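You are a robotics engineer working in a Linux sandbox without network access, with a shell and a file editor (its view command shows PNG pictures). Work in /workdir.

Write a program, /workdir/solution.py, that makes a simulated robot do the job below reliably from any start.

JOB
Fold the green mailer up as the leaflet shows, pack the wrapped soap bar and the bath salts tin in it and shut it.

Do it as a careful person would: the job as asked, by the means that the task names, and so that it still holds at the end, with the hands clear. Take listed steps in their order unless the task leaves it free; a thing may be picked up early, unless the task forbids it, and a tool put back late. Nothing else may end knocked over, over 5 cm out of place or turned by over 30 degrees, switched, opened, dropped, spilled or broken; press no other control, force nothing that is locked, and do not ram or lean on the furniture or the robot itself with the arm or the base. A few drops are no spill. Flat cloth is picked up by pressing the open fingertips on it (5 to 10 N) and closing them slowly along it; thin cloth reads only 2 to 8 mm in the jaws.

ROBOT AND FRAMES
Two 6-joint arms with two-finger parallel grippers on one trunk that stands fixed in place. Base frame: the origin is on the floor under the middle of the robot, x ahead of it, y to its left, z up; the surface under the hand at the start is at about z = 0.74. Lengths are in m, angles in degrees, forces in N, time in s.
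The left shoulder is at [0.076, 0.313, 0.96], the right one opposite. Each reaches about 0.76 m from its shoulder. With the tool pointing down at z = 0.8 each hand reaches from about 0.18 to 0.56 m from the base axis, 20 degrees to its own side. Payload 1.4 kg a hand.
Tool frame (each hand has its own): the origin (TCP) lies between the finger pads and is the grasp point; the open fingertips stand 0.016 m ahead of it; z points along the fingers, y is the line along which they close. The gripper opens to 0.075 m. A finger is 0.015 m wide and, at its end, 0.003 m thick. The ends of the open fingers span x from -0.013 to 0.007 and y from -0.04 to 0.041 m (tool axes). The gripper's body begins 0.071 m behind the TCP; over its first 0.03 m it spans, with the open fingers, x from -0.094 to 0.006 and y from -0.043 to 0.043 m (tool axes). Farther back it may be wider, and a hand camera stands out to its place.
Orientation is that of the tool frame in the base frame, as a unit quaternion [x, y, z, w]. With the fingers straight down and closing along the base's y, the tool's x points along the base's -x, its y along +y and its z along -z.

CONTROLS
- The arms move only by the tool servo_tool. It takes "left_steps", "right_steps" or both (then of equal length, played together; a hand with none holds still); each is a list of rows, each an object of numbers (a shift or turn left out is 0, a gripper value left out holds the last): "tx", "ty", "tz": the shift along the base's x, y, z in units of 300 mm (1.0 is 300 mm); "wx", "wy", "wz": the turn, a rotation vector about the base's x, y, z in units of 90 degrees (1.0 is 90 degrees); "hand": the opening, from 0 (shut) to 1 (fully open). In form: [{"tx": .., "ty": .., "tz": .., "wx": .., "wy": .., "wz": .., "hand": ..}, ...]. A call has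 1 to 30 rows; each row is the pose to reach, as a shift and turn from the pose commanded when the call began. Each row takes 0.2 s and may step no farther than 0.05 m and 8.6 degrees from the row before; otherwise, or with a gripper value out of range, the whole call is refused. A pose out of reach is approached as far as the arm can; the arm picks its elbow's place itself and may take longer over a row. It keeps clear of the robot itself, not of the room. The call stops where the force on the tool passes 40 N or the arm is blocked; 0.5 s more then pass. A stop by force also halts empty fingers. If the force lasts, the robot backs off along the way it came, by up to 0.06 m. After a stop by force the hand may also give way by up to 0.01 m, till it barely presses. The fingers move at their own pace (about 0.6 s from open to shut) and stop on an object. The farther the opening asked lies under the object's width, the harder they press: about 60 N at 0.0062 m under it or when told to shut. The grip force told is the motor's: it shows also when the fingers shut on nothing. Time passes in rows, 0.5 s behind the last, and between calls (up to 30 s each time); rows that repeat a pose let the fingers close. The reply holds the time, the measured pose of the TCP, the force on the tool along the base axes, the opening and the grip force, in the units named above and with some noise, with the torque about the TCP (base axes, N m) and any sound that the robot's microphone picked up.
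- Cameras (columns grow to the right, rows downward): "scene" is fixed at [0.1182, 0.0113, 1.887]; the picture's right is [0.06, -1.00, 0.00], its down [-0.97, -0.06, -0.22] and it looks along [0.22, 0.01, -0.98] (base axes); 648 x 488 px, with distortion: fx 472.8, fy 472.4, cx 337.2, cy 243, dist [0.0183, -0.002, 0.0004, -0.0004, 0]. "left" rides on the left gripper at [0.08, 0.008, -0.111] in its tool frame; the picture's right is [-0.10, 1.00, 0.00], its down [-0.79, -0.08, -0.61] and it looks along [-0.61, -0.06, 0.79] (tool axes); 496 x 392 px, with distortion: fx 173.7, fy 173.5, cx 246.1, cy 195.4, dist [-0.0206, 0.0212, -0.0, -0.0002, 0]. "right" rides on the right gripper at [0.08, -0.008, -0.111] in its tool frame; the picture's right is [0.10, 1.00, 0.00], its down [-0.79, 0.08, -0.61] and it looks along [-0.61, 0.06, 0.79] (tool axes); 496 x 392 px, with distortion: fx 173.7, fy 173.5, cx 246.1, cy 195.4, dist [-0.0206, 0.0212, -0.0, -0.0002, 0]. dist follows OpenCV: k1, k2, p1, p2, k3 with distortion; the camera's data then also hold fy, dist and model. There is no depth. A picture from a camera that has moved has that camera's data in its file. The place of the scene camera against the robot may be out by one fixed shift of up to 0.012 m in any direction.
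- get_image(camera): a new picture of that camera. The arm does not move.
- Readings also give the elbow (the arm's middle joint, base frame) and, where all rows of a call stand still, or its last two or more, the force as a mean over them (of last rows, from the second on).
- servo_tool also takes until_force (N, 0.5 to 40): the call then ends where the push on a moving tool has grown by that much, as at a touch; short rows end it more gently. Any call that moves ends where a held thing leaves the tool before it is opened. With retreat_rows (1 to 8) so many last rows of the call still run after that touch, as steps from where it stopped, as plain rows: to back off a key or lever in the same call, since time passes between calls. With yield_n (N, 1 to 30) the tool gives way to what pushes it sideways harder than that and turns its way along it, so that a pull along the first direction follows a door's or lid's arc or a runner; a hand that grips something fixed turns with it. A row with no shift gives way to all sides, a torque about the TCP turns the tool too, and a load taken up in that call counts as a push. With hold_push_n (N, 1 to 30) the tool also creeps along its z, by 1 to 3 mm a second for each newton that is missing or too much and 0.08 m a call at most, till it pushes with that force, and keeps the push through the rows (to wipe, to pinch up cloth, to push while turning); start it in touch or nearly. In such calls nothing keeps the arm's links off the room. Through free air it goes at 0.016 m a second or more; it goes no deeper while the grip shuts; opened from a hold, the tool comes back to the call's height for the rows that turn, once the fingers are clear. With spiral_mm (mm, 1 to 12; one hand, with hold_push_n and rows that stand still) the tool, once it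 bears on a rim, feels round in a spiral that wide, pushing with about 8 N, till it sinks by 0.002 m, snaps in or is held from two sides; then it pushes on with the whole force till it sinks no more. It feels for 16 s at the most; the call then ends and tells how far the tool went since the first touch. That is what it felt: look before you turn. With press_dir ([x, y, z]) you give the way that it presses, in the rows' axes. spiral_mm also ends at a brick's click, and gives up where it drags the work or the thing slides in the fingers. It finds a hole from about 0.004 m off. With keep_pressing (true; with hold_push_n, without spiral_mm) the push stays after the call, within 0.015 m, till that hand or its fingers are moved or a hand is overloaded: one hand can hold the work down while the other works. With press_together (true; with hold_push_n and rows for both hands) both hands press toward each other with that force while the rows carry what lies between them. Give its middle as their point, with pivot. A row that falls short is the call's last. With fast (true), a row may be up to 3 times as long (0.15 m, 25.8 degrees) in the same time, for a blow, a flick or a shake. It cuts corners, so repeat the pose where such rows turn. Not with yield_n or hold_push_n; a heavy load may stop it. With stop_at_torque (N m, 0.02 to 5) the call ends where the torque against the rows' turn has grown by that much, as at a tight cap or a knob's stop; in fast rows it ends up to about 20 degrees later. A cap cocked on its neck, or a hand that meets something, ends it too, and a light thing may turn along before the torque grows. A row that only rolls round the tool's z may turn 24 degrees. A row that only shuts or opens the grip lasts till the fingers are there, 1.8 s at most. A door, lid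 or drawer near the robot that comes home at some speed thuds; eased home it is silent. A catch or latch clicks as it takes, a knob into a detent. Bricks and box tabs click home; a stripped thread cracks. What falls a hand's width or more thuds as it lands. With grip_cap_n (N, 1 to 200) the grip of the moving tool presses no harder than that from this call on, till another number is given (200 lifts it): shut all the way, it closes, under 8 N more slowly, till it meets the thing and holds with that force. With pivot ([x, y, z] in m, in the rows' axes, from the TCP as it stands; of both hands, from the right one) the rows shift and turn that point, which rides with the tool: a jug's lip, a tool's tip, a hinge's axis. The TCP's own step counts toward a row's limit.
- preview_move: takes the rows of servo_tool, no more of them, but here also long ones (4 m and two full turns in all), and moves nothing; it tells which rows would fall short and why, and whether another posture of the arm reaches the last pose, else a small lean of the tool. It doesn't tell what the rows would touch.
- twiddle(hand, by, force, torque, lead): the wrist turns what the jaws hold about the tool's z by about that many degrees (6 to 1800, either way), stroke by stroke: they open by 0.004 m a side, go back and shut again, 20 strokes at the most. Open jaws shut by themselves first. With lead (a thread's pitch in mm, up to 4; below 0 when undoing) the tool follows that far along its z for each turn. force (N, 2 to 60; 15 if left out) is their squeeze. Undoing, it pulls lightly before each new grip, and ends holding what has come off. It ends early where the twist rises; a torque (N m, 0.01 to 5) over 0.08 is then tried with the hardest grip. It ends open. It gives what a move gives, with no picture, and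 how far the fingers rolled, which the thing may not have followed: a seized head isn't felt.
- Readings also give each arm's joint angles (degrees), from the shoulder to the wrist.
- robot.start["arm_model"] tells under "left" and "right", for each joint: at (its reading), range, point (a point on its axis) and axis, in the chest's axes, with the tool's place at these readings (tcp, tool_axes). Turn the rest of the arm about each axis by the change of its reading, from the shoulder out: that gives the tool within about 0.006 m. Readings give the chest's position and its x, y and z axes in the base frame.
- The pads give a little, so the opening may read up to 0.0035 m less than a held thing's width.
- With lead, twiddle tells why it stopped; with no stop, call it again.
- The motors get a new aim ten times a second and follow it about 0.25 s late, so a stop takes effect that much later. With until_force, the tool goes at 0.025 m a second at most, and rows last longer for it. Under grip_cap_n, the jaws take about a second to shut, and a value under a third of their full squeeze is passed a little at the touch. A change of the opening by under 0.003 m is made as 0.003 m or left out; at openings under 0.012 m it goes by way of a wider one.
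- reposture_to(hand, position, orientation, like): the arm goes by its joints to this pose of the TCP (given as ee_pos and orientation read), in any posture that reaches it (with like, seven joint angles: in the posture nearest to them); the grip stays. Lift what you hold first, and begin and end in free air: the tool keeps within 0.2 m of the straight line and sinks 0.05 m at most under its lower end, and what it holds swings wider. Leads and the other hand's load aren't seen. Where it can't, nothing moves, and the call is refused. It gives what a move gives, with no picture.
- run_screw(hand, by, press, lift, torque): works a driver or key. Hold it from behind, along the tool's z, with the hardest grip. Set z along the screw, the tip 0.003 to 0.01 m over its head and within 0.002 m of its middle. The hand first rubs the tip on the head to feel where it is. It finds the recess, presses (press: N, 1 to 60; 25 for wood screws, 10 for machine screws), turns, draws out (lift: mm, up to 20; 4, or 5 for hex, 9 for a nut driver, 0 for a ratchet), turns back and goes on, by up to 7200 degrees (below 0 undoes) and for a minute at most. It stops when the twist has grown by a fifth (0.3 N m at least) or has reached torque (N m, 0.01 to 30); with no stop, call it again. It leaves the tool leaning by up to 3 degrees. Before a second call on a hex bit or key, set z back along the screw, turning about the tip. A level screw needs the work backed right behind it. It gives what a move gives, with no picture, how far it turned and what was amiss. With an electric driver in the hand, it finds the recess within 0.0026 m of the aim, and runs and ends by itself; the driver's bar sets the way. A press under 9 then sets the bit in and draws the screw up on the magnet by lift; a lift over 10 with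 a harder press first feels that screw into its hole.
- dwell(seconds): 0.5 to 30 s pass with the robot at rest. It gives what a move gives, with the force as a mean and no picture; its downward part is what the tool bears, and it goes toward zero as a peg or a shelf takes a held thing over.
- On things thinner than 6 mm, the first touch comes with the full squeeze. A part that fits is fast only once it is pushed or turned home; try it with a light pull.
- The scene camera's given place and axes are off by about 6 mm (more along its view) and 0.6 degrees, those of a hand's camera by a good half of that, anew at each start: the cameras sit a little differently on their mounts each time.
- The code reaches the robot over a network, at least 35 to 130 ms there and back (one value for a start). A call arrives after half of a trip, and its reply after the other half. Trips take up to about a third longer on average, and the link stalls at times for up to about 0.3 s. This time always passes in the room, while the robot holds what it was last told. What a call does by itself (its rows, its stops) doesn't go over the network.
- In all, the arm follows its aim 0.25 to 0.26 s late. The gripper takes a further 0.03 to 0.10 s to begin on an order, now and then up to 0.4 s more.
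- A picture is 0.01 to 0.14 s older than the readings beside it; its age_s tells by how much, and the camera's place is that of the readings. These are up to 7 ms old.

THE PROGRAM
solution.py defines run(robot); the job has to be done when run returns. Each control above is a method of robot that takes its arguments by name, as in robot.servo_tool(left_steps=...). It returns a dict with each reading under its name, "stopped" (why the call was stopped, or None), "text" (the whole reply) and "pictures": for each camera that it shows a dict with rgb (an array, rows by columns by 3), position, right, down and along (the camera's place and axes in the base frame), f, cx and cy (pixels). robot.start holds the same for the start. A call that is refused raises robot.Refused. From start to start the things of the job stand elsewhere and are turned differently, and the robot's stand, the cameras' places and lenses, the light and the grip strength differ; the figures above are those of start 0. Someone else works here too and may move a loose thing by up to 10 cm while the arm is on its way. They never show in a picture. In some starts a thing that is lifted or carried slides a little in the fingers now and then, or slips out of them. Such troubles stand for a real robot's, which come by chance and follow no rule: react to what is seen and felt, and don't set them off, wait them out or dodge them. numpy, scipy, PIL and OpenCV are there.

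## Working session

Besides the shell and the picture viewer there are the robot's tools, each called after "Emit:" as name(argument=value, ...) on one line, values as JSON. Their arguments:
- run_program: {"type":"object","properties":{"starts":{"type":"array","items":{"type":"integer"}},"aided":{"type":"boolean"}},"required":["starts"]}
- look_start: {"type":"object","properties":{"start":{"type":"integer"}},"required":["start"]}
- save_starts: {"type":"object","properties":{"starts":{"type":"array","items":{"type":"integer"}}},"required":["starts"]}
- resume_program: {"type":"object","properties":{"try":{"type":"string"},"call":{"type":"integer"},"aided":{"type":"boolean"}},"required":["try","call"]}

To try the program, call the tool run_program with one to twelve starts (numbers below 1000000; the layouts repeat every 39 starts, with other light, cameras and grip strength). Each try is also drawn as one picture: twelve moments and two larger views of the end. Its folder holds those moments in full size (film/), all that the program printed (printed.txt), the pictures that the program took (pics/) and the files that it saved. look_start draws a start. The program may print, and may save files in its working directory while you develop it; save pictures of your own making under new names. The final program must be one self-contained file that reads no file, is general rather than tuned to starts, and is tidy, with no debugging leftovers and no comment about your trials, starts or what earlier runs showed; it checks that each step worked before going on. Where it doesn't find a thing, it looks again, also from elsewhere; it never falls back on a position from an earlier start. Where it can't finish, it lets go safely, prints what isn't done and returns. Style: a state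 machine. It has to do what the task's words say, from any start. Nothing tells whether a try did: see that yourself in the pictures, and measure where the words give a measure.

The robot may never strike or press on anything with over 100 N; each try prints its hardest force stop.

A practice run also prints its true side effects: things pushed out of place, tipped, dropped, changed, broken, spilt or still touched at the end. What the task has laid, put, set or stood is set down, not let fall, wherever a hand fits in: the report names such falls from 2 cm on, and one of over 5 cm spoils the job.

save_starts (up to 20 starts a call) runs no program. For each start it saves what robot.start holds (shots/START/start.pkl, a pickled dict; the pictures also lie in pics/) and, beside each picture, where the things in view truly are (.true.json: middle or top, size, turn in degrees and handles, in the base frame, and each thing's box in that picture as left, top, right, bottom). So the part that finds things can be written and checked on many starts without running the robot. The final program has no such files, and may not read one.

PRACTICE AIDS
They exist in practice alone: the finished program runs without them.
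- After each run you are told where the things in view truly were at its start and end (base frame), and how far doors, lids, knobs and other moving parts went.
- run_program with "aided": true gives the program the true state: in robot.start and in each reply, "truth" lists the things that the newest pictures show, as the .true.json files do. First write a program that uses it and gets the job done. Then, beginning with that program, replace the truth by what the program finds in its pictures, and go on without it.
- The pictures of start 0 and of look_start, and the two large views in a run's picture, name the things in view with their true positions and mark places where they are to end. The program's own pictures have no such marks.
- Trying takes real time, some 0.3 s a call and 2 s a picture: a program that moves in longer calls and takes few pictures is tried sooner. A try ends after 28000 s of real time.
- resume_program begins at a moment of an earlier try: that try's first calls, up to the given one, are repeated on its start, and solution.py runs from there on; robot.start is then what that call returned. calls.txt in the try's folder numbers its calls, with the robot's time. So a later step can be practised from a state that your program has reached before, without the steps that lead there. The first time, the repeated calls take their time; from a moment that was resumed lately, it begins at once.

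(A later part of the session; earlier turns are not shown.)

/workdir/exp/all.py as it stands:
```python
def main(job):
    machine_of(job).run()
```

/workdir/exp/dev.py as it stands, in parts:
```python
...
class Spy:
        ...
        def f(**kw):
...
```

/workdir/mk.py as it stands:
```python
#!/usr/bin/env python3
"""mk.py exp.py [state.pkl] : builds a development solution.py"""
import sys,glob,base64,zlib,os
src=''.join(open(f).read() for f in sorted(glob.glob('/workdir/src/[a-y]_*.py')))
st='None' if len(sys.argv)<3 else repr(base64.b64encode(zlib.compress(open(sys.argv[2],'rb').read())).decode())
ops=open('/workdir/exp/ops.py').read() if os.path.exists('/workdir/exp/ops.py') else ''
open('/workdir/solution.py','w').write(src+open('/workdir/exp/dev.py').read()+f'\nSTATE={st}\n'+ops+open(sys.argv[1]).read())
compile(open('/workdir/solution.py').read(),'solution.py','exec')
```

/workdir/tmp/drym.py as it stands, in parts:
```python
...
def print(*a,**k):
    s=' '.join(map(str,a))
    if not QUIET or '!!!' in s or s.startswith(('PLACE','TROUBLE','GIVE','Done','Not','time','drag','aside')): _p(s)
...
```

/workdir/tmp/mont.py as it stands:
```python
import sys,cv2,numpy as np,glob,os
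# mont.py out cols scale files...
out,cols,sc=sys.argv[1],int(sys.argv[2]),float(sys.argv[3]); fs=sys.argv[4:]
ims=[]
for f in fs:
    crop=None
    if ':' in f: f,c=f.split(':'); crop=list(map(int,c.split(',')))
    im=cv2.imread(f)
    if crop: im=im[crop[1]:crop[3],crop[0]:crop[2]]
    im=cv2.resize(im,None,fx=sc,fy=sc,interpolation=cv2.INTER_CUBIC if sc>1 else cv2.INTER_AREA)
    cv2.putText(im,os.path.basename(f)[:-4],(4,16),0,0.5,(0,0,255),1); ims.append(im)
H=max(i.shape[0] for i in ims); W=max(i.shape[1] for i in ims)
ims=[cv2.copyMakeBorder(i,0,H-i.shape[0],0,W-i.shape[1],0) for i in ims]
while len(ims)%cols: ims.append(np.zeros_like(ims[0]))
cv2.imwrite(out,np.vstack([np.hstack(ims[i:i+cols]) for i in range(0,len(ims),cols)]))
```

```bash
cd /workdir && ./mk.py exp/all.py && cat steps rl
```

```text
#!/usr/bin/env python3
"""steps run: one line per start with the steps tried"""
import sys,glob,re
for d in sorted(glob.glob(f'/workdir/runs/{sys.argv[1]}_start*')):
    o=[]
    for l in open(d+'/log.txt'):
        if l.startswith('STEP'):
            w=l[5:].split(); n=int(w[-1]); name=' '.join(x for x in w[:-1] if x not in('the','up','in','wall','upright','fold'))
            if n>1 and o and o[-1].startswith(name): o[-1]=f'{name} x{n}'
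            else: o.append(name+(f' x{n}' if n>1 else ''))
        elif l.startswith('PLACE'): o.append('@'+','.join(re.findall(r'-?\d+\.?\d*',l)[i] for i in (0,1,3)))
        elif l.startswith(('TROUBLE','GIVE','Traceback')): o.append('!'+l.strip()[8:70])
        elif 'end' in l and l.startswith('SAVED'): o.append(l.split()[3])
    print(d.split('_')[-1],'|',' | '.join(o))
#!/bin/bash
# rl dir [from] [n]: very compact log of peeks: tag, angles, tip place and error
sed -n "/${2:-.}/,\$p" $1/log.txt | grep -v "^SAVED\|^search\|^blank\|^calibrated\|^  File\|^    [a-z~^]\|^Traceback" | sed -E 's/ +/ /g; s/M \[([^,]*), ([^,]*),[^]]*\] yaw ([-0-9.]*)/\1,\2,\3/; s/ tilt 0 / /; s/ tip \[[^]]*\]//; s/\[ /[/g; s/ \]/]/g; s/ [0-9.]+s at / /; s/; the commanded.*//' | sed -E "s/ (${DROP:-zzz})\*?=[-0-9()+]+//g" | sed -E 's/(err \[[^]]*\]) \[[^]]*\] F/\1 F/' | awk '/^ \[[0-9]+\] (left|right) box/ {sub(/^ \[[0-9]+\] (left|right) box/,""); printf " |%s",$0; next} {printf "\n%s",$0} END{print ""}' | cut -c1-${W:-230} | head -${3:-60}
```

Emit:
run_program(starts=[0,2,4,8,12,15], aided=true)

```text
start 0: the program ran to its end; ended at 733 s after 425 calls; force stops 0; side effects: none; picture: runs/121_start0/film.png
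truly, at the start (base frame, m): green mailer middle [0.327, 0.065, 0.741], turned -111.0 degrees; wrapped soap bar middle [0.525, 0.264, 0.749], turned 61.0 degrees; green mailer inside top [0.33, 0.063, 0.742], turned -111.0 degrees; bath salts tin middle [0.477, -0.225, 0.749], turned -148.0 degrees; green mailer right outer wall middle [0.284, -0.049, 0.741], turned to -0.0 degrees (shut 90.0, open 0.0); green mailer right wall top middle [0.272, -0.081, 0.741], turned to 0.0 degrees (shut 90.0, open 0.0); green mailer right inner wall middle [0.26, -0.111, 0.741], turned to 0.0 degrees (shut 90.0, open 0.0); green mailer right front ear middle [0.207, -0.011, 0.741], turned to -0.0 degrees (shut 90.0, open 0.0); green mailer right back ear middle [0.367, -0.071, 0.741], turned to 0.0 degrees (shut 90.0, open 0.0); green mailer front wall middle [0.245, 0.095, 0.741], turned to 0.0 degrees (shut 90.0, open 0.0); green mailer back wall middle [0.408, 0.034, 0.741], turned to -0.0 degrees (shut 90.0, open 0.0); green mailer right lid wing middle [0.452, -0.096, 0.741], turned to 0.0 degrees (shut 90.0, open 0.0); green mailer lid middle [0.488, 0.004, 0.741], turned to -0.0 degrees (shut 90.0, open 0.0); green mailer left outer wall middle [0.37, 0.179, 0.741], turned to -0.0 degrees (shut 90.0, open 0.0); green mailer left front ear middle [0.287, 0.201, 0.741], turned to -0.0 degrees (shut 90.0, open 0.0); green mailer left back ear middle [0.446, 0.141, 0.741], turned to 0.0 degrees (shut 90.0, open 0.0)
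truly, at the end (base frame, m): green mailer middle [0.366, 0.011, 0.741], turned -87.0 degrees; wrapped soap bar middle [0.485, 0.473, 0.749], turned 6.0 degrees; green mailer inside top [0.37, 0.011, 0.742], turned -87.0 degrees; bath salts tin middle [0.356, -0.463, 0.749], turned -138.0 degrees; green mailer right inner wall middle [0.374, -0.126, 0.824], turned to 15.9 degrees (shut 90.0, open 0.0); green mailer left inner wall middle [0.356, 0.199, 0.741], turned to 0.0 degrees (shut 90.0, open 0.0); green mailer right wall top middle [0.373, -0.118, 0.793], turned to 7.7 degrees (shut 90.0, open 0.0); green mailer left wall top middle [0.358, 0.166, 0.741], turned to -0.0 degrees (shut 90.0, open 0.0); green mailer left front ear middle [0.32, 0.1, 0.776], turned to 82.3 degrees (shut 90.0, open 0.0); green mailer left outer wall middle [0.36, 0.133, 0.741], turned to 0.0 degrees (shut 90.0, open 0.0); green mailer right front ear middle [0.33, -0.08, 0.776], turned to 89.6 degrees (shut 90.0, open 0.0); green mailer right outer wall middle [0.372, -0.098, 0.766], turned to 53.1 degrees (shut 90.0, open 0.0); green mailer left lid wing middle [0.478, 0.122, 0.84], turned to 19.8 degrees (shut 90.0, open 0.0); green mailer left back ear middle [0.406, 0.103, 0.778], turned to 86.3 degrees (shut 90.0, open 0.0); green mailer right back ear middle [0.415, -0.078, 0.778], turned to 83.7 degrees (shut 90.0, open 0.0); green mailer right lid wing middle [0.494, -0.088, 0.834], turned to 0.1 degrees (shut 90.0, open 0.0)
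truly, parts that move: green mailer right outer wall turns from 90 (shut) to 0 (open) degrees: -0 at the start, -0.1 to 96 on the way, 53.1 at the end; green mailer right wall top turns from 90 (shut) to 0 (open) degrees: 0 at the start, -1.1 to 11 on the way, 7.7 at the end; green mailer right inner wall turns from 90 (shut) to 0 (open) degrees: 0 at the start, -0.5 to 37.4 on the way, 15.9 at the end; green mailer right front ear turns from 90 (shut) to 0 (open) degrees: -0 at the start, -26.2 to 169.1 on the way, 89.6 at the end; green mailer right back ear turns from 90 (shut) to 0 (open) degrees: 0 at the start, -23.1 to 147.5 on the way, 83.7 at the end; green mailer front wall turns from 90 (shut) to 0 (open) degrees: 0 at the start, 0 to 148.6 on the way, 72.8 at the end; green mailer back wall turns from 90 (shut) to 0 (open) degrees: -0 at the start, -0.1 to 155.3 on the way, 67.7 at the end; green mailer right lid wing turns from 90 (shut) to 0 (open) degrees: 0 at the start, 0 to 0.1 on the way, 0.1 at the end
Not done: roll the right wall in, stand the front wall upright, stand the back wall upright, lift the left flap, roll the left wall in, fold the tuck flap, fold the left wing, fold the right wing, pack the soap, pack the tin, crease the lid, shut the lid (it did not work in several tries).

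start 2: the program ran to its end; ended at 729 s after 398 calls; force stops 1, the hardest at 40 N; side effects: none; picture: runs/121_start2/film.png
truly, at the start (base frame, m): green mailer middle [0.414, 0.029, 0.741], turned -89.0 degrees; wrapped soap bar middle [0.535, 0.315, 0.749], turned -58.0 degrees; green mailer inside top [0.418, 0.029, 0.742], turned -89.0 degrees; bath salts tin middle [0.626, -0.187, 0.749], turned 180.0 degrees; green mailer left inner wall middle [0.411, 0.217, 0.741], turned to 0.0 degrees (shut 90.0, open 0.0); green mailer right inner wall middle [0.416, -0.159, 0.741], turned to 0.0 degrees (shut 90.0, open 0.0); green mailer left wall top middle [0.412, 0.184, 0.741], turned to 0.0 degrees (shut 90.0, open 0.0); green mailer right wall top middle [0.416, -0.127, 0.741], turned to 0.0 degrees (shut 90.0, open 0.0)
truly, at the end (base frame, m): green mailer middle [0.373, -0.002, 0.741], turned -94.0 degrees; wrapped soap bar middle [0.521, 0.465, 0.749], turned 4.0 degrees; green mailer inside top [0.377, -0.002, 0.742], turned -94.0 degrees; bath salts tin middle [0.368, -0.472, 0.749], turned -173.0 degrees; green mailer right inner wall middle [0.358, -0.19, 0.741], turned to 0.0 degrees (shut 90.0, open 0.0); green mailer left inner wall middle [0.387, 0.186, 0.741], turned to 0.0 degrees (shut 90.0, open 0.0); green mailer right wall top middle [0.361, -0.157, 0.741], turned to -0.0 degrees (shut 90.0, open 0.0); green mailer left wall top middle [0.385, 0.153, 0.741], turned to -0.0 degrees (shut 90.0, open 0.0); green mailer right outer wall middle [0.363, -0.124, 0.741], turned to 0.1 degrees (shut 90.0, open 0.0); green mailer right front ear middle [0.335, -0.089, 0.77], turned to 87.2 degrees (shut 90.0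, open 0.0); green mailer left front ear middle [0.349, 0.091, 0.77], turned to 85.1 degrees (shut 90.0, open 0.0); green mailer right lid wing middle [0.476, -0.116, 0.844], turned to 0.1 degrees (shut 90.0, open 0.0); green mailer left outer wall middle [0.382, 0.12, 0.741], turned to 0.0 degrees (shut 90.0, open 0.0); green mailer right back ear middle [0.409, -0.094, 0.777], turned to 88.2 degrees (shut 90.0, open 0.0); green mailer left lid wing middle [0.487, 0.094, 0.848], turned to 16.5 degrees (shut 90.0, open 0.0); green mailer left back ear middle [0.423, 0.085, 0.777], turned to 85.6 degrees (shut 90.0, open 0.0)
truly, parts that move: green mailer left inner wall turns from 90 (shut) to 0 (open) degrees: 0 at the start, 0 to 0.1 on the way, 0 at the end; green mailer right inner wall turns from 90 (shut) to 0 (open) degrees: 0 at the start, 0 to 0.1 on the way, 0 at the end; green mailer left wall top turns from 90 (shut) to 0 (open) degrees: 0 at the start, -0.1 to 0 on the way, -0 at the end; green mailer right wall top turns from 90 (shut) to 0 (open) degrees: 0 at the start, -0.1 to 0 on the way, -0 at the end; green mailer left front ear turns from 90 (shut) to 0 (open) degrees: -0 at the start, -33.7 to 154 on the way, 85.1 at the end; green mailer left outer wall turns from 90 (shut) to 0 (open) degrees: -0 at the start, -0 to 0.1 on the way, 0 at the end; green mailer right front ear turns from 90 (shut) to 0 (open) degrees: -0 at the start, -33.7 to 164.5 on the way, 87.2 at the end; green mailer right outer wall turns from 90 (shut) to 0 (open) degrees: -0 at the start, -0.1 to 0.5 on the way, 0.1 at the end
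Not done: stand the back wall upright, lift the right flap, roll the right wall in, stand the front wall upright, lift the left flap, roll the left wall in, fold the tuck flap, fold the left wing, fold the right wing, pack the soap, pack the tin, crease the lid, shut the lid (it did not work in several tries).

start 4: the program ran to its end; ended at 305 s after 272 calls; force stops 0; side effects: none; picture: runs/121_start4/film.png
truly, at the start (base frame, m): green mailer middle [0.322, -0.005, 0.741], turned -114.0 degrees; wrapped soap bar middle [0.584, 0.132, 0.749], turned 160.0 degrees; green mailer inside top [0.326, -0.006, 0.742], turned -114.0 degrees; bath salts tin middle [0.369, -0.355, 0.749], turned 149.0 degrees; green mailer right back ear middle [0.354, -0.143, 0.741], turned to 0.0 degrees (shut 90.0, open 0.0); green mailer right lid wing middle [0.438, -0.173, 0.741], turned to 0.0 degrees (shut 90.0, open 0.0); green mailer right wall top middle [0.259, -0.146, 0.741], turned to 0.0 degrees (shut 90.0, open 0.0); green mailer right outer wall middle [0.272, -0.116, 0.741], turned to -0.0 degrees (shut 90.0, open 0.0); green mailer right inner wall middle [0.245, -0.176, 0.741], turned to 0.0 degrees (shut 90.0, open 0.0); green mailer back wall middle [0.402, -0.041, 0.741], turned to -0.0 degrees (shut 90.0, open 0.0); green mailer lid middle [0.48, -0.076, 0.741], turned to -0.0 degrees (shut 90.0, open 0.0); green mailer right front ear middle [0.198, -0.073, 0.741], turned to -0.0 degrees (shut 90.0, open 0.0); green mailer tuck flap middle [0.555, -0.11, 0.741], turned to -0.0 degrees (shut 90.0, open 0.0); green mailer front wall middle [0.244, 0.031, 0.741], turned to 0.0 degrees (shut 90.0, open 0.0); green mailer left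 back ear middle [0.447, 0.063, 0.741], turned to 0.0 degrees (shut 90.0, open 0.0); green mailer left lid wing middle [0.525, 0.02, 0.741], turned to 0.0 degrees (shut 90.0, open 0.0)
truly, at the end (base frame, m): green mailer middle [0.338, 0.096, 0.741], turned -79.0 degrees; wrapped soap bar middle [0.498, 0.471, 0.749], turned -175.0 degrees; green mailer inside top [0.342, 0.096, 0.742], turned -79.0 degrees; bath salts tin middle [0.378, -0.456, 0.749], turned -179.0 degrees; green mailer left inner wall middle [0.303, 0.281, 0.741], turned to 0.1 degrees (shut 90.0, open 0.0); green mailer left wall top middle [0.309, 0.248, 0.741], turned to -0.1 degrees (shut 90.0, open 0.0); green mailer left outer wall middle [0.316, 0.216, 0.741], turned to -0.0 degrees (shut 90.0, open 0.0); green mailer left front ear middle [0.233, 0.191, 0.741], turned to 0.0 degrees (shut 90.0, open 0.0); green mailer left back ear middle [0.401, 0.223, 0.741], turned to 0.0 degrees (shut 90.0, open 0.0); green mailer left lid wing middle [0.49, 0.232, 0.741], turned to 0.0 degrees (shut 90.0, open 0.0); green mailer front wall middle [0.253, 0.08, 0.741], turned to 0.0 degrees (shut 90.0, open 0.0); green mailer right inner wall middle [0.373, -0.089, 0.741], turned to 0.0 degrees (shut 90.0, open 0.0); green mailer back wall middle [0.424, 0.112, 0.741], turned to -0.0 degrees (shut 90.0, open 0.0); green mailer right wall top middle [0.367, -0.057, 0.741], turned to -0.0 degrees (shut 90.0, open 0.0); green mailer right front ear middle [0.275, -0.031, 0.741], turned to 0.0 degrees (shut 90.0, open 0.0); green mailer lid middle [0.508, 0.128, 0.741], turned to 0.0 degrees (shut 90.0, open 0.0)
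truly, parts that move: green mailer right back ear turns from 90 (shut) to 0 (open) degrees: 0 at the start, 0 to 0 on the way, 0 at the end; green mailer right lid wing turns from 90 (shut) to 0 (open) degrees: 0 at the start, 0 to 0 on the way, 0 at the end; green mailer right wall top turns from 90 (shut) to 0 (open) degrees: 0 at the start, -0.1 to 0 on the way, -0 at the end; green mailer right outer wall turns from 90 (shut) to 0 (open) degrees: -0 at the start, -0 to -0 on the way, -0 at the end; green mailer right inner wall turns from 90 (shut) to 0 (open) degrees: 0 at the start, 0 to 0.1 on the way, 0 at the end; green mailer back wall turns from 90 (shut) to 0 (open) degrees: -0 at the start, -0 to -0 on the way, -0 at the end; green mailer lid turns from 90 (shut) to 0 (open) degrees: -0 at the start, -0 to -0 on the way, 0 at the end; green mailer right front ear turns from 90 (shut) to 0 (open) degrees: -0 at the start, -0 to -0 on the way, 0 at the end
Not done: lift the front wall, lift the lid's wing, fold the back wall up, fold the front wall up, fold the left ears in, fold the right ears in, stand the front wall upright, stand the back wall upright, lift the right flap, roll the right wall in, lift the left flap, roll the left wall in, fold the tuck flap, fold the left wing, fold the right wing, pack the soap, pack the tin, crease the lid, shut the lid (it did not work in several tries).

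start 8: the program ran to its end; ended at 460 s after 262 calls; force stops 0; side effects: none; picture: runs/121_start8/film.png
truly, at the start (base frame, m): green mailer middle [0.437, -0.01, 0.741], turned -93.0 degrees; wrapped soap bar middle [0.572, 0.149, 0.749], turned -123.0 degrees; green mailer inside top [0.441, -0.011, 0.742], turned -93.0 degrees; bath salts tin middle [0.582, -0.338, 0.749], turned 94.0 degrees; green mailer left inner wall middle [0.447, 0.178, 0.741], turned to 0.0 degrees (shut 90.0, open 0.0); green mailer left wall top middle [0.445, 0.145, 0.741], turned to 0.0 degrees (shut 90.0, open 0.0); green mailer right inner wall middle [0.428, -0.198, 0.741], turned to 0.0 degrees (shut 90.0, open 0.0); green mailer left front ear middle [0.358, 0.107, 0.741], turned to -0.0 degrees (shut 90.0, open 0.0); green mailer left outer wall middle [0.443, 0.111, 0.741], turned to -0.0 degrees (shut 90.0, open 0.0); green mailer right wall top middle [0.43, -0.165, 0.741], turned to 0.0 degrees (shut 90.0, open 0.0)
truly, at the end (base frame, m): green mailer middle [0.381, 0.021, 0.741], turned -85.0 degrees; wrapped soap bar middle [0.492, 0.476, 0.749], turned -173.0 degrees; green mailer inside top [0.385, 0.021, 0.742], turned -85.0 degrees; bath salts tin middle [0.384, -0.459, 0.749], turned 120.0 degrees; green mailer left inner wall middle [0.364, 0.208, 0.741], turned to 0.1 degrees (shut 90.0, open 0.0); green mailer left wall top middle [0.367, 0.175, 0.741], turned to -0.1 degrees (shut 90.0, open 0.0); green mailer right inner wall middle [0.399, -0.166, 0.741], turned to 0.0 degrees (shut 90.0, open 0.0); green mailer left front ear middle [0.287, 0.126, 0.749], turned to -0.0 degrees (shut 90.0, open 0.0); green mailer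 left outer wall middle [0.37, 0.142, 0.741], turned to 0.0 degrees (shut 90.0, open 0.0); green mailer right wall top middle [0.396, -0.134, 0.741], turned to -0.0 degrees (shut 90.0, open 0.0); green mailer right front ear middle [0.308, -0.1, 0.749], turned to 0.0 degrees (shut 90.0, open 0.0); green mailer left lid wing middle [0.489, 0.132, 0.839], turned to 40.2 degrees (shut 90.0, open 0.0); green mailer left back ear middle [0.448, 0.141, 0.761], turned to 0.1 degrees (shut 90.0, open 0.0); green mailer right outer wall middle [0.393, -0.101, 0.741], turned to 0.0 degrees (shut 90.0, open 0.0); green mailer right back ear middle [0.469, -0.085, 0.761], turned to 0.1 degrees (shut 90.0, open 0.0); green mailer right lid wing middle [0.521, -0.072, 0.831], turned to 0.0 degrees (shut 90.0, open 0.0)
truly, parts that move: green mailer left inner wall turns from 90 (shut) to 0 (open) degrees: 0 at the start, 0 to 0.1 on the way, 0.1 at the end; green mailer left wall top turns from 90 (shut) to 0 (open) degrees: 0 at the start, -0.1 to 0 on the way, -0.1 at the end; green mailer right inner wall turns from 90 (shut) to 0 (open) degrees: 0 at the start, 0 to 0.1 on the way, 0 at the end; green mailer left front ear turns from 90 (shut) to 0 (open) degrees: -0 at the start, -0 to -0 on the way, -0 at the end; green mailer left outer wall turns from 90 (shut) to 0 (open) degrees: -0 at the start, -0.1 to 0.1 on the way, 0 at the end; green mailer right wall top turns from 90 (shut) to 0 (open) degrees: 0 at the start, -0.1 to 0 on the way, -0 at the end; green mailer right front ear turns from 90 (shut) to 0 (open) degrees: -0 at the start, -0 to -0 on the way, 0 at the end; green mailer right outer wall turns from 90 (shut) to 0 (open) degrees: -0 at the start, -0.1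 to 0.1 on the way, 0 at the end
Not done: fold the back wall up, fold the front wall up, fold the left ears in, fold the right ears in, stand the front wall upright, stand the back wall upright, lift the right flap, roll the right wall in, lift the left flap, roll the left wall in, fold the tuck flap, fold the left wing, fold the right wing, pack the soap, pack the tin, crease the lid, shut the lid (it did not work in several tries).

start 12: the program ran to its end; ended at 490 s after 287 calls; force stops 0; side effects: none; picture: runs/121_start12/film.png
truly, at the start (base frame, m): green mailer middle [0.404, -0.074, 0.741], turned -128.0 degrees; wrapped soap bar middle [0.568, 0.067, 0.751], turned 30.0 degrees; green mailer inside top [0.407, -0.077, 0.742], turned -128.0 degrees; bath salts tin middle [0.5, -0.297, 0.751], turned -143.0 degrees; green mailer right inner wall middle [0.288, -0.223, 0.741], turned to -0.0 degrees (shut 90.0, open 0.0); green mailer right lid wing middle [0.476, -0.264, 0.741], turned to -0.0 degrees (shut 90.0, open 0.0); green mailer right wall top middle [0.308, -0.197, 0.741], turned to -0.0 degrees (shut 90.0, open 0.0); green mailer right back ear middle [0.402, -0.216, 0.741], turned to 0.0 degrees (shut 90.0, open 0.0); leaflet middle [0.69, -0.486, 0.873], turned -102.0 degrees; green mailer right outer wall middle [0.329, -0.17, 0.741], turned to -0.0 degrees (shut 90.0, open 0.0)
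truly, at the end (base frame, m): green mailer middle [0.382, 0.016, 0.741], turned -87.0 degrees; wrapped soap bar middle [0.496, 0.473, 0.749], turned 6.0 degrees; green mailer inside top [0.386, 0.016, 0.742], turned -87.0 degrees; bath salts tin middle [0.385, -0.468, 0.749], turned -123.0 degrees; green mailer left inner wall middle [0.371, 0.204, 0.741], turned to 0.1 degrees (shut 90.0, open 0.0); green mailer left wall top middle [0.373, 0.171, 0.741], turned to -0.1 degrees (shut 90.0, open 0.0); green mailer right inner wall middle [0.393, -0.172, 0.741], turned to 0.0 degrees (shut 90.0, open 0.0); green mailer left front ear middle [0.291, 0.124, 0.748], turned to 0.0 degrees (shut 90.0, open 0.0); green mailer left outer wall middle [0.375, 0.138, 0.741], turned to 0.0 degrees (shut 90.0, open 0.0); green mailer right wall top middle [0.391, -0.139, 0.741], turned to -0.0 degrees (shut 90.0, open 0.0); green mailer left lid wing middle [0.48, 0.124, 0.849], turned to 33.4 degrees (shut 90.0, open 0.0); green mailer right front ear middle [0.304, -0.102, 0.748], turned to 0.0 degrees (shut 90.0, open 0.0); green mailer left back ear middle [0.446, 0.133, 0.766], turned to 0.1 degrees (shut 90.0, open 0.0); green mailer right outer wall middle [0.389, -0.106, 0.741], turned to 0.0 degrees (shut 90.0, open 0.0); green mailer right lid wing middle [0.503, -0.083, 0.843], turned to 0.0 degrees (shut 90.0, open 0.0); green mailer right back ear middle [0.459, -0.093, 0.766], turned to 0.2 degrees (shut 90.0, open 0.0)
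truly, parts that move: green mailer right inner wall turns from 90 (shut) to 0 (open) degrees: -0 at the start, -0 to 0.1 on the way, 0 at the end; green mailer right lid wing turns from 90 (shut) to 0 (open) degrees: -0 at the start, -0 to -0 on the way, 0 at the end; green mailer right wall top turns from 90 (shut) to 0 (open) degrees: -0 at the start, -0.1 to -0 on the way, -0 at the end; green mailer right back ear turns from 90 (shut) to 0 (open) degrees: 0 at the start, 0 to 0.2 on the way, 0.2 at the end; green mailer right outer wall turns from 90 (shut) to 0 (open) degrees: -0 at the start, -0 to 0.1 on the way, 0 at the end; green mailer right front ear turns from 90 (shut) to 0 (open) degrees: -0 at the start, -0 to -0 on the way, 0 at the end; green mailer back wall turns from 90 (shut) to 0 (open) degrees: 0 at the start, -0.1 to 120.8 on the way, 59.4 at the end; green mailer lid turns from 90 (shut) to 0 (open) degrees: -0 at the start, -5.2 to 19.5 on the way, 0.8 at the end
Not done: fold the back wall up, fold the front wall up, fold the left ears in, fold the right ears in, stand the front wall upright, stand the back wall upright, lift the right flap, roll the right wall in, lift the left flap, roll the left wall in, fold the tuck flap, fold the left wing, fold the right wing, pack the soap, pack the tin, crease the lid, shut the lid (it did not work in several tries).

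start 15: the program ran to its end; ended at 446 s after 251 calls; force stops 0; side effects: none; picture: runs/121_start15/film.png
truly, at the start (base frame, m): green mailer middle [0.369, -0.01, 0.741], turned -110.0 degrees; wrapped soap bar middle [0.403, 0.287, 0.749], turned -102.0 degrees; green mailer inside top [0.373, -0.011, 0.742], turned -110.0 degrees; bath salts tin middle [0.455, -0.285, 0.749], turned 154.0 degrees; green mailer right inner wall middle [0.303, -0.186, 0.741], turned to 0.0 degrees (shut 90.0, open 0.0); green mailer right wall top middle [0.315, -0.155, 0.741], turned to 0.0 degrees (shut 90.0, open 0.0); green mailer right outer wall middle [0.326, -0.124, 0.741], turned to -0.0 degrees (shut 90.0, open 0.0); green mailer right back ear middle [0.409, -0.146, 0.741], turned to 0.0 degrees (shut 90.0, open 0.0); green mailer left inner wall middle [0.434, 0.166, 0.741], turned to 0.0 degrees (shut 90.0, open 0.0); green mailer right lid wing middle [0.495, -0.17, 0.741], turned to 0.0 degrees (shut 90.0, open 0.0); green mailer right front ear middle [0.249, -0.086, 0.741], turned to -0.0 degrees (shut 90.0, open 0.0); green mailer left front ear middle [0.328, 0.126, 0.741], turned to -0.0 degrees (shut 90.0, open 0.0); green mailer left wall top middle [0.423, 0.136, 0.741], turned to 0.0 degrees (shut 90.0, open 0.0)
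truly, at the end (base frame, m): green mailer middle [0.378, 0.019, 0.741], turned -87.0 degrees; wrapped soap bar middle [0.505, 0.476, 0.749], turned -174.0 degrees; green mailer inside top [0.382, 0.019, 0.742], turned -87.0 degrees; bath salts tin middle [0.38, -0.462, 0.749], turned 173.0 degrees; green mailer left inner wall middle [0.369, 0.207, 0.741], turned to 0.0 degrees (shut 90.0, open 0.0); green mailer left wall top middle [0.37, 0.174, 0.741], turned to -0.0 degrees (shut 90.0, open 0.0); green mailer right inner wall middle [0.388, -0.169, 0.741], turned to 0.0 degrees (shut 90.0, open 0.0); green mailer left front ear middle [0.288, 0.127, 0.749], turned to -0.1 degrees (shut 90.0, open 0.0); green mailer right wall top middle [0.387, -0.136, 0.741], turned to -0.0 degrees (shut 90.0, open 0.0); green mailer left outer wall middle [0.372, 0.141, 0.741], turned to 0.0 degrees (shut 90.0, open 0.0); green mailer left lid wing middle [0.478, 0.126, 0.849], turned to 33.0 degrees (shut 90.0, open 0.0); green mailer right front ear middle [0.3, -0.099, 0.749], turned to -0.0 degrees (shut 90.0, open 0.0); green mailer left back ear middle [0.444, 0.136, 0.766], turned to 0.1 degrees (shut 90.0, open 0.0); green mailer right outer wall middle [0.385, -0.103, 0.741], turned to 0.0 degrees (shut 90.0, open 0.0); green mailer right lid wing middle [0.5, -0.081, 0.843], turned to 0.0 degrees (shut 90.0, open 0.0); green mailer right back ear middle [0.456, -0.09, 0.766], turned to 0.1 degrees (shut 90.0, open 0.0)
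truly, parts that move: green mailer right inner wall turns from 90 (shut) to 0 (open) degrees: 0 at the start, 0 to 0.1 on the way, 0 at the end; green mailer right wall top turns from 90 (shut) to 0 (open) degrees: 0 at the start, -0.1 to 0 on the way, -0 at the end; green mailer right outer wall turns from 90 (shut) to 0 (open) degrees: -0 at the start, -0 to 0.1 on the way, 0 at the end; green mailer right back ear turns from 90 (shut) to 0 (open) degrees: 0 at the start, 0 to 0.1 on the way, 0.1 at the end; green mailer left inner wall turns from 90 (shut) to 0 (open) degrees: 0 at the start, 0 to 0.1 on the way, 0 at the end; green mailer right lid wing turns from 90 (shut) to 0 (open) degrees: 0 at the start, 0 to 0 on the way, 0 at the end; green mailer right front ear turns from 90 (shut) to 0 (open) degrees: -0 at the start, -0 to -0 on the way, -0 at the end; green mailer left front ear turns from 90 (shut) to 0 (open) degrees: -0 at the start, -0.1 to -0 on the way, -0.1 at the end
Not done: fold the back wall up, fold the front wall up, fold the left ears in, fold the right ears in, stand the front wall upright, stand the back wall upright, lift the right flap, roll the right wall in, lift the left flap, roll the left wall in, fold the tuck flap, fold the left wing, fold the right wing, pack the soap, pack the tin, crease the lid, shut the lid (it did not work in several tries).
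```

```bash
cd /workdir; ./steps 121; DROP="earFL|earBL|earFR|earBR" ./rl runs/121_start4 STEP 14
```

```text
start0 | @0.356,0.15,-70 | lift front x3 | lift lid's wing x3 | back | @0.38,0.,-86 | front | left ears | left ears | right ears | right ears | stand front | stand back | lift right flap x2 | roll right x4 | !it did not work in several tries | t=733.4
start12 | @0.332,0.1,-82 | lift front x2 | !a move was stopped: out of reach | lift front x3 | lift lid's wing x3 | back | @0.38,0.,-86 | back x3 | !it did not work in several tries | t=490.3
start15 | @0.344,0.1,-86 | lift front x2 | lift lid's wing x3 | back | @0.38,0.,-86 | back x3 | !it did not work in several tries | t=445.7
start2 | @0.38,0.125,-106 | lift front x2 | lift lid's wing x2 | @0.38,0.,-86 | back | !a move was stopped: stopped in row 2 (right hand): the force o | @0.38,0.,-86 | !a move was stopped: out of reach | @0.38,0.,-86 | back x2 | @0.38,0.,-86 | front | left ears x2 | left ears | right ears | right ears | stand front | stand back x3 | !it did not work in several tries | t=729.2
start4 | @0.332,0.1,-78 | lift front | !a move was stopped: out of reach | lift front x2 | !a move was stopped: out of reach | lift front x3 | !a move was stopped: out of reach | lift front x4 | !a move was stopped: out of reach | lift front x5 | !a move was stopped: out of reach | lift front x6 | !a move was stopped: out of reach | lift front x7 | !a move was stopped: out of reach | lift front x8 | !a move was stopped: out of reach | !it did not work in several tries | t=305.1
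start8 | @0.38,0.175,-70 | lift front x2 | lift lid's wing x3 | back | @0.38,0.,-86 | back x3 | !it did not work in several tries | t=459.8

STEP lift the front wall 1
[84] SEE 0.94 [0.332 0.094] -79.8 off [-1.2 -1.2 0.1] err [0. -0.1 -0.] 
 TEXT 85 left hand out of reach, approached as far as the arm can: row 7 (row 7: the arm would meet the robot's body; short by 0.014 m and 3.0 degrees)
TROUBLE a move was stopped: out of reach
[97] SEE 0.97 [0.335 0.096] -79.8 off [3.2 1.4 -0.] err [3.2 1.4 -0.2] 
STEP lift the front wall 2
[107] SEE 0.93 [0.332 0.095] -79.8 off [-2.6 -1. 0.1] err [0.6 0.3 0.] 
 TEXT 108 left hand out of reach, approached as far as the arm can: row 7 (row 7: the arm would meet the robot's body; short by 0.02 m and 4.0 degrees)
TROUBLE a move was stopped: out of reach
[120] SEE 0.97 [0.335 0.096] -79.9 off [2.6 0.8 -0.1] err [3.1 1.1 -0.2] 
STEP lift the front wall 3
[130] SEE 0.93 [0.332 0.095] -79.8 off [-2.5 -0.7 0.1] err [0.6 0.4 -0.] 
 TEXT 131 left hand out of reach, approached as far as the arm can: row 7 (row 7: the arm would meet the robot's body; short by 0.013 m and 3.0 degrees)
```

```bash
cd /workdir && for s in 8 15; do DROP="earFL|earBL|earFR|earBR" ./rl runs/121_start$s "STEP lift the lid" 18; done
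```

```text
STEP lift the lid's wing 1
[128] SEE 0.97 [0.38 0.166] -71.2 off [-0.5 -0.1 0.] err [0.3 2.2 -0.1] front=16
[132] . tipped 0.38,0.173,-70.0 wingL=2 | [-92.1 178.1 9.9] err [-4.9 2.5 -14.1] F [-5.5, 2.7, 11.9] w 0.0304
[141] SEE 0.96 [0.38 0.167] -71.9 off [0. 0.8 -0.8] err [1.3 1.9 0.1] front=15(-0) wingL*=2(+0)
STEP lift the lid's wing 2
[145] SEE 0.97 [0.379 0.167] -71.9 off [-0.5 0. 0.] err [0.8 1.9 0.1] front=15 wingL=2(+0)
[149] . tipped 0.379,0.176,-70.0 wingL=3 | [-87.2 177.5 8.5] err [-4. -2.3 -15.5] F [-4.9, 2.3, 15.8] w 0.0284
[158] SEE 0.96 [0.378 0.163] -71.1 off [-0.9 -4. 0.8] err [1. 1.9 -0.1] front=15(-0) wingL*=4(+0)
STEP lift the lid's wing 3
[162] SEE 0.96 [0.378 0.163] -71.1 off [-0.4 -0.1 0.] err [0.7 1.8 -0.1] front=16 wingL=4(+0)
[166] . tipped 0.377,0.171,-70.0 wingL=54 | [-99.4 177.3 18.5] err [-8.1 9.2 -5.4] F [-7.0, 4.7, 13.8] w 0.0487
[175] SEE 0.96 [0.377 0.165] -71.0 off [-0.7 2.1 0.1] err [0.9 1.9 0.] front=15(+0) wingL*=25(+1)
STEP fold the back wall up 1
[179] SEE 0.92 [0.379 0.166] -71.2 off [1.6 1. -0.2] err [1.5 2. -0.1] front=16(+1) wingL=24
[181] . astride 0.38,0.169,-72.0 front=15 wingL=22 | [-104.5 183.3 14.7] err [1.1 9.5 0.8] F [4.8, 7.2, -1.2] w 0.0322
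[183] . gripped 0.38,0.17,-74.0 front=15 back=4 lid=11 wingL=36 | [-98.3 180.7 38.5] err [7.6 5.1 6.4] F [6.4, 3.8, -1.5] w 0.0012
[188] . back over 0.383,0.168,-77.0 front=15 back=77 lid=41 wingL=27 | [-110.7 39.9 98.7] err [47.3 28.7 36.7] F [1.8, 5.5, 16.1] w 0.0038

STEP lift the lid's wing 1
[119] SEE 0.93 [0.348 0.095] -87.6 off [-0.4 -0.3 0.1] err [0.3 0.5 0.4] front=16
[123] . tipped 0.355,0.104,-86.0 wingL=1 | [-90.5 178.3 7.9] err [-3.8 2.2 -16.1] F [-1.2, 2.3, 12.6] w 0.029
[132] SEE 0.96 [0.348 0.099] -87.4 off [-0.1 4.2 0.2] err [0.2 0.7 0.5] front=15(-1) wingL*=1(-0)
STEP lift the lid's wing 2
[136] SEE 0.93 [0.348 0.099] -87.4 off [-0.3 -0.3 0.] err [-0.1 0.5 0.5] front=16 wingL=1(-0)
[140] . tipped 0.354,0.108,-86.0 wingL=1 | [-86.8 178.9 7.4] err [-3. -1.4 -16.6] F [-3.3, 3.1, 15.8] w 0.0296
[149] SEE 0.95 [0.34 0.098] -87.1 off [-7.7 -0.9 0.3] err [0.2 0.4 0.8] front=16(-0) wingL*=1(-0)
STEP lift the lid's wing 3
[153] SEE 0.92 [0.34 0.098] -87.1 off [-0.3 -0.5 0.] err [-0.1 -0.1 0.6] front=16 wingL=1(-0)
[157] . tipped 0.346,0.105,-86.0 wingL=50 | [-97.2 177.7 16.4] err [-4.8 8.8 -7.6] F [-5.7, 5.4, 14.5] w 0.0497
[166] SEE 0.95 [0.339 0.1] -87.5 off [-0.4 2.5 -0.4] err [0.4 0.4 0.5] front=16(-0) wingL*=22(+1)
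STEP fold the back wall up 1
[170] SEE 0.93 [0.341 0.102] -87.7 off [1.5 1.9 -0.2] err [-0.1 0.3 0.2] front=17(+1) wingL=21
[172] . astride 0.347,0.105,-88.0 front=16 wingL=23 | [-107.5 178.8 13.7] err [-0.8 11.6 -0.2] F [6.2, 6.4, -1.4] w 0.0321
[174] . gripped 0.348,0.104,-91.0 front=16 back=4 lid=12 wingL=36 | [-96.9 178. 37.2] err [6.1 1.3 5.] F [3.9, 0.7, -1.2] w 0.0013
[179] . back over 0.351,0.102,-94.0 front=16 back=89 lid=23 wingL=24 | [-107.9 31.2 105.7] err [44.9 10.9 43.7] F [1.2, 5.1, 18.4] w 0.0023
```

```bash
cd /workdir && ls runs/121_start15/pics | sed -n 1,200p | grep png | tr '\n' ' ' | cut -c1-1500; DROP="earFL|earBL|earFR|earBR" ./rl runs/121_start15 "STEP lift the front" 8;  DROP="earFL|earBL|earFR|earBR" ./rl runs/121_start0 "STEP lift the front" 42 | grep -v "SEE 0.9. .*off.*[0-9)]$" 
```

```text
000_left.png 000_right.png 000_scene.png 002_scene.png 003_left.png 004_right.png 006_left.png 009_left.png 011_left.png 014_left.png 016_left.png 018_left.png 021_left.png 024_right.png 027_right.png 029_right.png 032_right.png 034_right.png 036_right.png 039_right.png 041_scene.png 042_left.png 043_right.png 046_left.png 055_left.png 058_right.png 068_right.png 070_left.png 071_right.png 072_scene.png 079_left.png 080_right.png 081_scene.png 091_left.png 092_right.png 093_scene.png 095_left.png 096_right.png 097_scene.png 099_left.png 100_right.png 101_scene.png 106_left.png 109_left.png 110_right.png 111_scene.png 113_left.png 114_right.png 118_left.png 119_right.png 120_scene.png 125_left.png 128_left.png 129_right.png 130_scene.png 132_left.png 133_right.png 137_left.png 138_right.png 139_scene.png 144_left.png 147_left.png 148_right.png 149_scene.png 151_left.png 152_right.png 155_left.png 156_right.png 157_scene.png 162_left.png 165_left.png 166_right.png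 167_scene.png 169_left.png 170_right.png 173_left.png 174_right.png 175_scene.png 179_left.png 183_left.png 184_right.png 185_scene.png 187_left.png 188_right.png 192_left.png 193_right.png 194_scene.png 196_left.png 198_left.png 204_left.png 209_left.png 210_right.png 211_scene.png 213_left.png 225_left.png 226_right.png 227_scene.png 229_left.png 230_right.png 231_scene.png 

STEP lift the front wall 1
[85] SEE 0.92 [0.348 0.096] -87.9 off [0.4 -0.6 -0.1] err [1. 0. 0.2] 
[89] . tipped 0.353,0.099,-87.0 front=7 | [-44.3 -68.7 8.7] err [8.2 -0.4 -11.4] F [-1.8, 1.0, 12.1] w 0.0335
[98] SEE 0.96 [0.347 0.096] -87.9 off [-1. 0. 0.] err [-0. 1.1 0.1] front*=7(-0)
STEP lift the front wall 2
[102] SEE 0.90 [0.347 0.095] -87.8 off [0.4 -0.4 0.1] err [0.4 0.7 0.2] front=7(-0)
[106] . tipped 0.354,0.099,-87.0 front=45 outerL=1 | [-44.9 -79.7 16.8] err [-2.8 -0.2 -3.2] F [-3.9, 0.5, 18.1] w 0.0575

STEP lift the front wall 1
[87] SEE 0.95 [0.358 0.146] -73.7 off [-0.3 -0.8 0.1] err [1.6 1.1 -0.3] 
[91] . tipped 0.344,0.145,-73.0 front=2 | [-43.5 -73.3 7.5] err [3.9 -0.4 -12.5] F [-4.4, 1.0, 12.8] w 0.0305
STEP lift the front wall 2
[108] . tipped 0.345,0.145,-73.0 front=6 | [-44.9 -71.7 8.5] err [5. 1.4 -11.6] F [-4.2, 2.1, 14.7] w 0.0345
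STEP lift the front wall 3
[125] . tipped 0.346,0.144,-73.0 front=47 | [-45.7 -79.8 16.9] err [-3. -0.2 -3.1] F [-4.1, -0.3, 15.2] w 0.0575
STEP lift the lid's wing 1
[142] . tipped 0.346,0.147,-73.0  | [-89.7 179.1 9.3] err [-3.3 0.8 -14.7] F [-6.1, 3.9, 12.2] w 0.0305
STEP lift the lid's wing 2
[159] . tipped 0.347,0.141,-72.0 wingL=7 | [-87.1 179.6 8.7] err [-2. -1.7 -15.3] F [-5.1, 2.4, 16.8] w 0.0307
STEP lift the lid's wing 3
[176] . tipped 0.344,0.137,-71.0 wingL=57 | [-97.7 179.2 17.6] err [-5.7 8.2 -6.4] F [-8.0, 3.9, 14.1] w 0.048
STEP fold the back wall up 1
[191] . astride 0.346,0.135,-75.0 front=18 wingL=23 | [-100.6 182.9 15.] err [2.1 5.6 1.] F [-1.3, 0.7, 2.9] w 0.032
[193] . gripped 0.346,0.135,-76.0 front=18 back=4 lid=10 wingL=37 | [-97.3 174.2 36.4] err [1.8 2.1 4.2] F [6.6, 3.7, -1.8] w 0.0013
[197] . back over 0.351,0.121,-86.0 front=18 back=148 lid=-47 wingL=26 | [-104.9 7. 76.8] err [18.2 12.3 14.8] F [1.0, 3.2, 8.4] w 0.0013
PLACE [0.38 0. 0.741] -86 8 8 room 14 here -2 gap 0.129
 [208] down left box [-191.6 -24.1 -0.5] err [0.7 1.8 -2.5] F [1.3, 0.8, 8.3] w 0.0
 [208] down right box [191. -25.7 0.3] err [-0.6 -1.1 -1.7] F [-0.2, 0.1, 8.4] w 0.0
 [209] dragged left box [-79.9 -11. -0.3] err [-0.7 7. -0.8] F [-4.3, 4.4, 9.4] w 0.0
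 [211] dragged right box [309.3 -37.6 0.3] err [1.7 -0.2 -1.] F [3.9, 2.1, 4.0] w 0.0
 [211] trimmed left box [-76.7 -10.8 -0.6] err [-0.4 12.9 -1.2] F [-0.5, 7.0, 12.8] w 0.0
 [211] trimmed right box [309.3 -37.6 0.3] err [1.7 -0.2 -1.] F [3.9, 2.1, 4.0] w 0.0
 [216] down left box [-191.3 -25.2 -0.7] err [-0.3 1.3 -2.7] F [1.0, -1.6, 7.6] w 0.0
 [216] down right box [192.4 -25.2 0.6] err [-0. -2.4 -1.4] F [0.9, -0.4, 10.3] w 0.0
 [217] dragged left box [-172.6 -19.8 -0.4] err [-2. 5.4 -0.7] F [-4.2, 3.3, 9.5] w 0.0
```

```bash
cd /workdir && rm -f tmp/m.png; ls runs/121_start15/film; sed -n 170,182p runs/121_start15/calls.txt | tr '\n' ';'; python3 tmp/mont.py tmp/m.png 3 1 runs/121_start15/pics/{173_left,175_scene,179_left,183_left,185_scene,179_left}.png; DROP="earFL|earBL|earFR|earBR" ./rl runs/121_start12 "STEP fold the back" 6;DROP="earFL|earBL|earFR|earBR" ./rl runs/109_start12 "STEP fold the back" 6
```

```text
00_0s.png
01_33s.png
02_75s.png
03_100s.png
04_121s.png
05_161s.png
06_205s.png
07_263s.png
08_329s.png
09_366s.png
10_420s.png
11_446s.png
170 263.0 s get_image;171 267.4 s servo_tool;172 267.5 s get_image;173 270.9 s servo_tool;174 271.0 s get_image;175 277.4 s servo_tool;176 278.4 s servo_tool;177 279.9 s servo_tool;178 280.9 s servo_tool;179 281.0 s get_image;180 293.6 s dwell;181 296.4 s servo_tool;182 300.8 s servo_tool;
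STEP fold the back wall up 1
[206] SEE 0.94 [0.34 0.105] -84.5 off [4.8 4.2 -0.6] err [1.9 -1.1 -0.] front=16(+1) wingL=27
[208] . astride 0.346,0.106,-86.0 front=15 wingL=21 | [-105. 183.3 14.3] err [3.2 9.5 0.3] F [6.2, 5.0, -1.1] w 0.0321
[210] . gripped 0.347,0.106,-88.0 front=15 back=6 lid=9 wingL=35 | [-96.8 182.4 40.1] err [10.4 2. 7.9] F [8.7, 3.4, -2.3] w 0.0013
[215] . back over 0.352,0.103,-92.0 front=15 back=93 lid=20 wingL=23 | [-110. 33.1 105.8] err [46. 15.7 43.8] F [0.5, 5.8, 20.0] w 0.0019

STEP fold the back wall up 1
[251] SEE 0.95 [0.337 0.032] -88.6 off [0.9 6.4 -1.2] err [0.9 -0.3 -0.1] front=14(+1) wingL=41
[253] . astride 0.344,0.034,-88.0 front=13 wingL=40 | [-97.9 179.3 13.5] err [0.1 2.9 -1.5] F [-0.6, 0.8, 1.5] w 0.0319
[255] . gripped 0.345,0.035,-90.0 front=13 back=7 lid=8 wingL=41 | [-93.2 174.6 35.7] err [3.2 -1.7 2.5] F [8.3, 0.6, -2.8] w 0.0013
[259] . back over 0.346,0.033,-91.0 front=13 back=159 lid=-63 wingL=13 | [-103.9 -3.8 78.5] err [9.3 5.4 13.8] F [-1.5, 8.8, 11.9] w 0.0013
```

View /workdir/runs/121_start15/film.png

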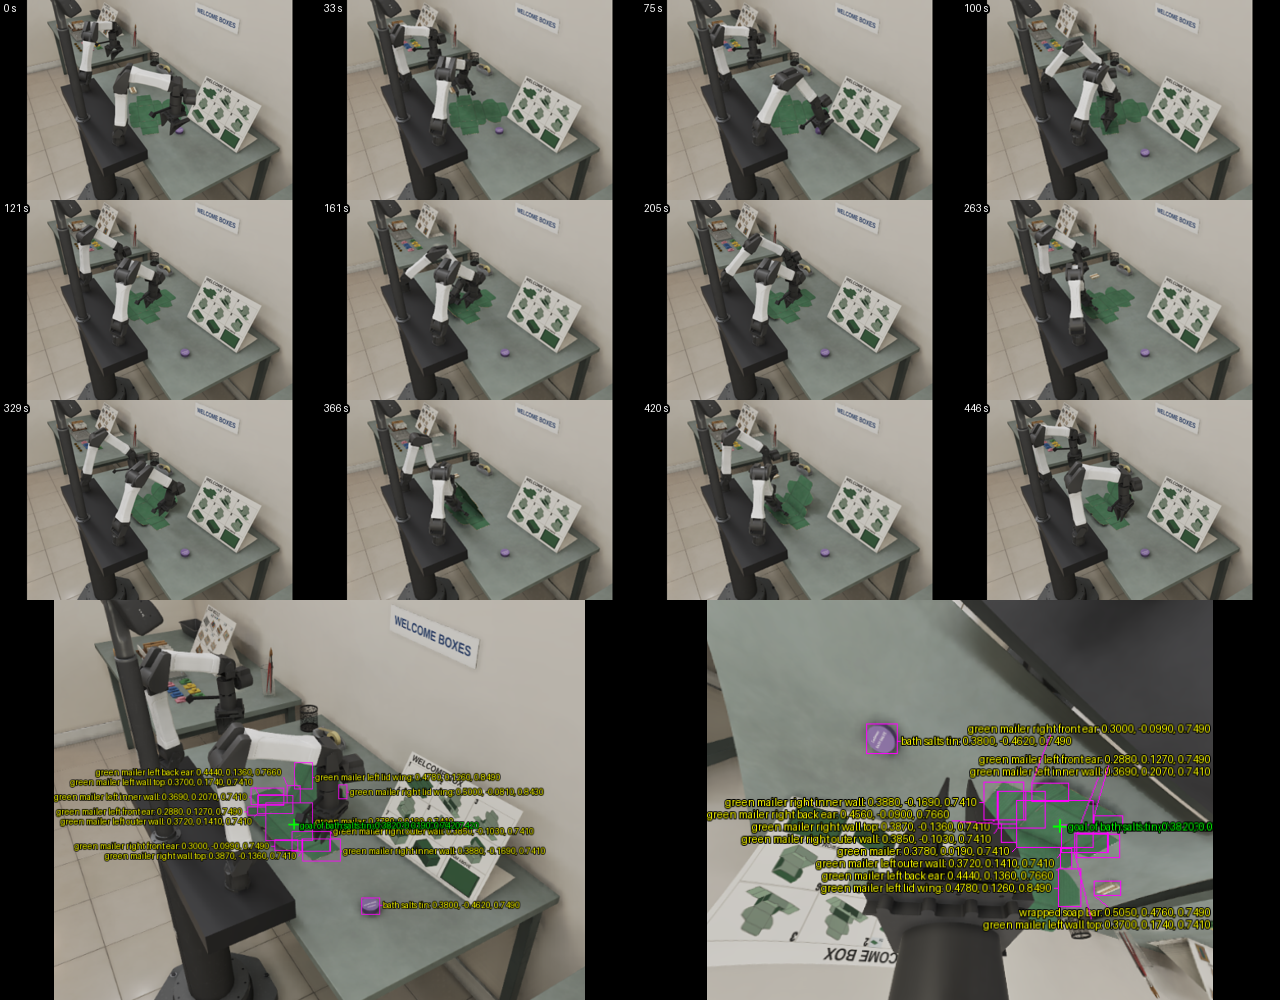

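```bash
cd /workdir && ls runs/121_start15/pics | grep -E '^(17|18|19).*png' | tr '\n' ' '; ls runs/109_start12/pics | grep -E '^(26|27|28).*png' | tr '\n' ' '; grep -c . runs/121_start15/calls.txt; grep -n get_image runs/121_start15/calls.txt | awk '{print $1}' | cut -d: -f1 | tr '\n' ' '
```

```text
170_right.png 173_left.png 174_right.png 175_scene.png 179_left.png 183_left.png 184_right.png 185_scene.png 187_left.png 188_right.png 192_left.png 193_right.png 194_scene.png 196_left.png 198_left.png 261_left.png 267_left.png 271_left.png 272_right.png 273_scene.png 275_left.png 279_left.png 280_right.png 281_scene.png 283_left.png 285_left.png 289_left.png 251
2 3 4 6 8 10 12 14 16 18 21 23 25 27 29 31 33 35 36 37 39 46 49 56 58 59 60 65 66 67 75 76 77 79 80 81 83 84 85 89 92 93 94 96 97 100 101 102 106 109 110 111 113 114 117 118 119 123 126 127 128 130 131 134 135 136 140 143 144 145 147 148 151 152 153 157 160 161 162 164 165 168 169 170 172 174 179 183 184 185 187 198 199 200 202 203 204 206 207 208 210 212 216 220 221 222 224 227 229 234 238 239 240 242 
```

```bash
cd /workdir && cat > pic <<'EOF'
#!/usr/bin/env python3
"""pic dir call... : the pictures taken at these calls"""
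import sys,glob
d=sys.argv[1]; calls=[int(l.split()[0]) for l in open(d+'/calls.txt') if 'get_image' in l]
P=sorted((f for f in glob.glob(d+'/pics/*.png') if not f.split('/')[-1].startswith('000')),key=lambda f:int(f.split('/')[-1].split('_')[0]))
calls=calls[len(calls)-len(P):]
print(*[P[calls.index(int(c))] for c in sys.argv[2:]])
EOF
chmod +x pic; rm -f tmp/m.png; python3 tmp/mont.py tmp/m.png 2 1.3 $(./pic runs/121_start15 174 179) $(./pic runs/109_start12 255 259)
```

```text
(no output)
```

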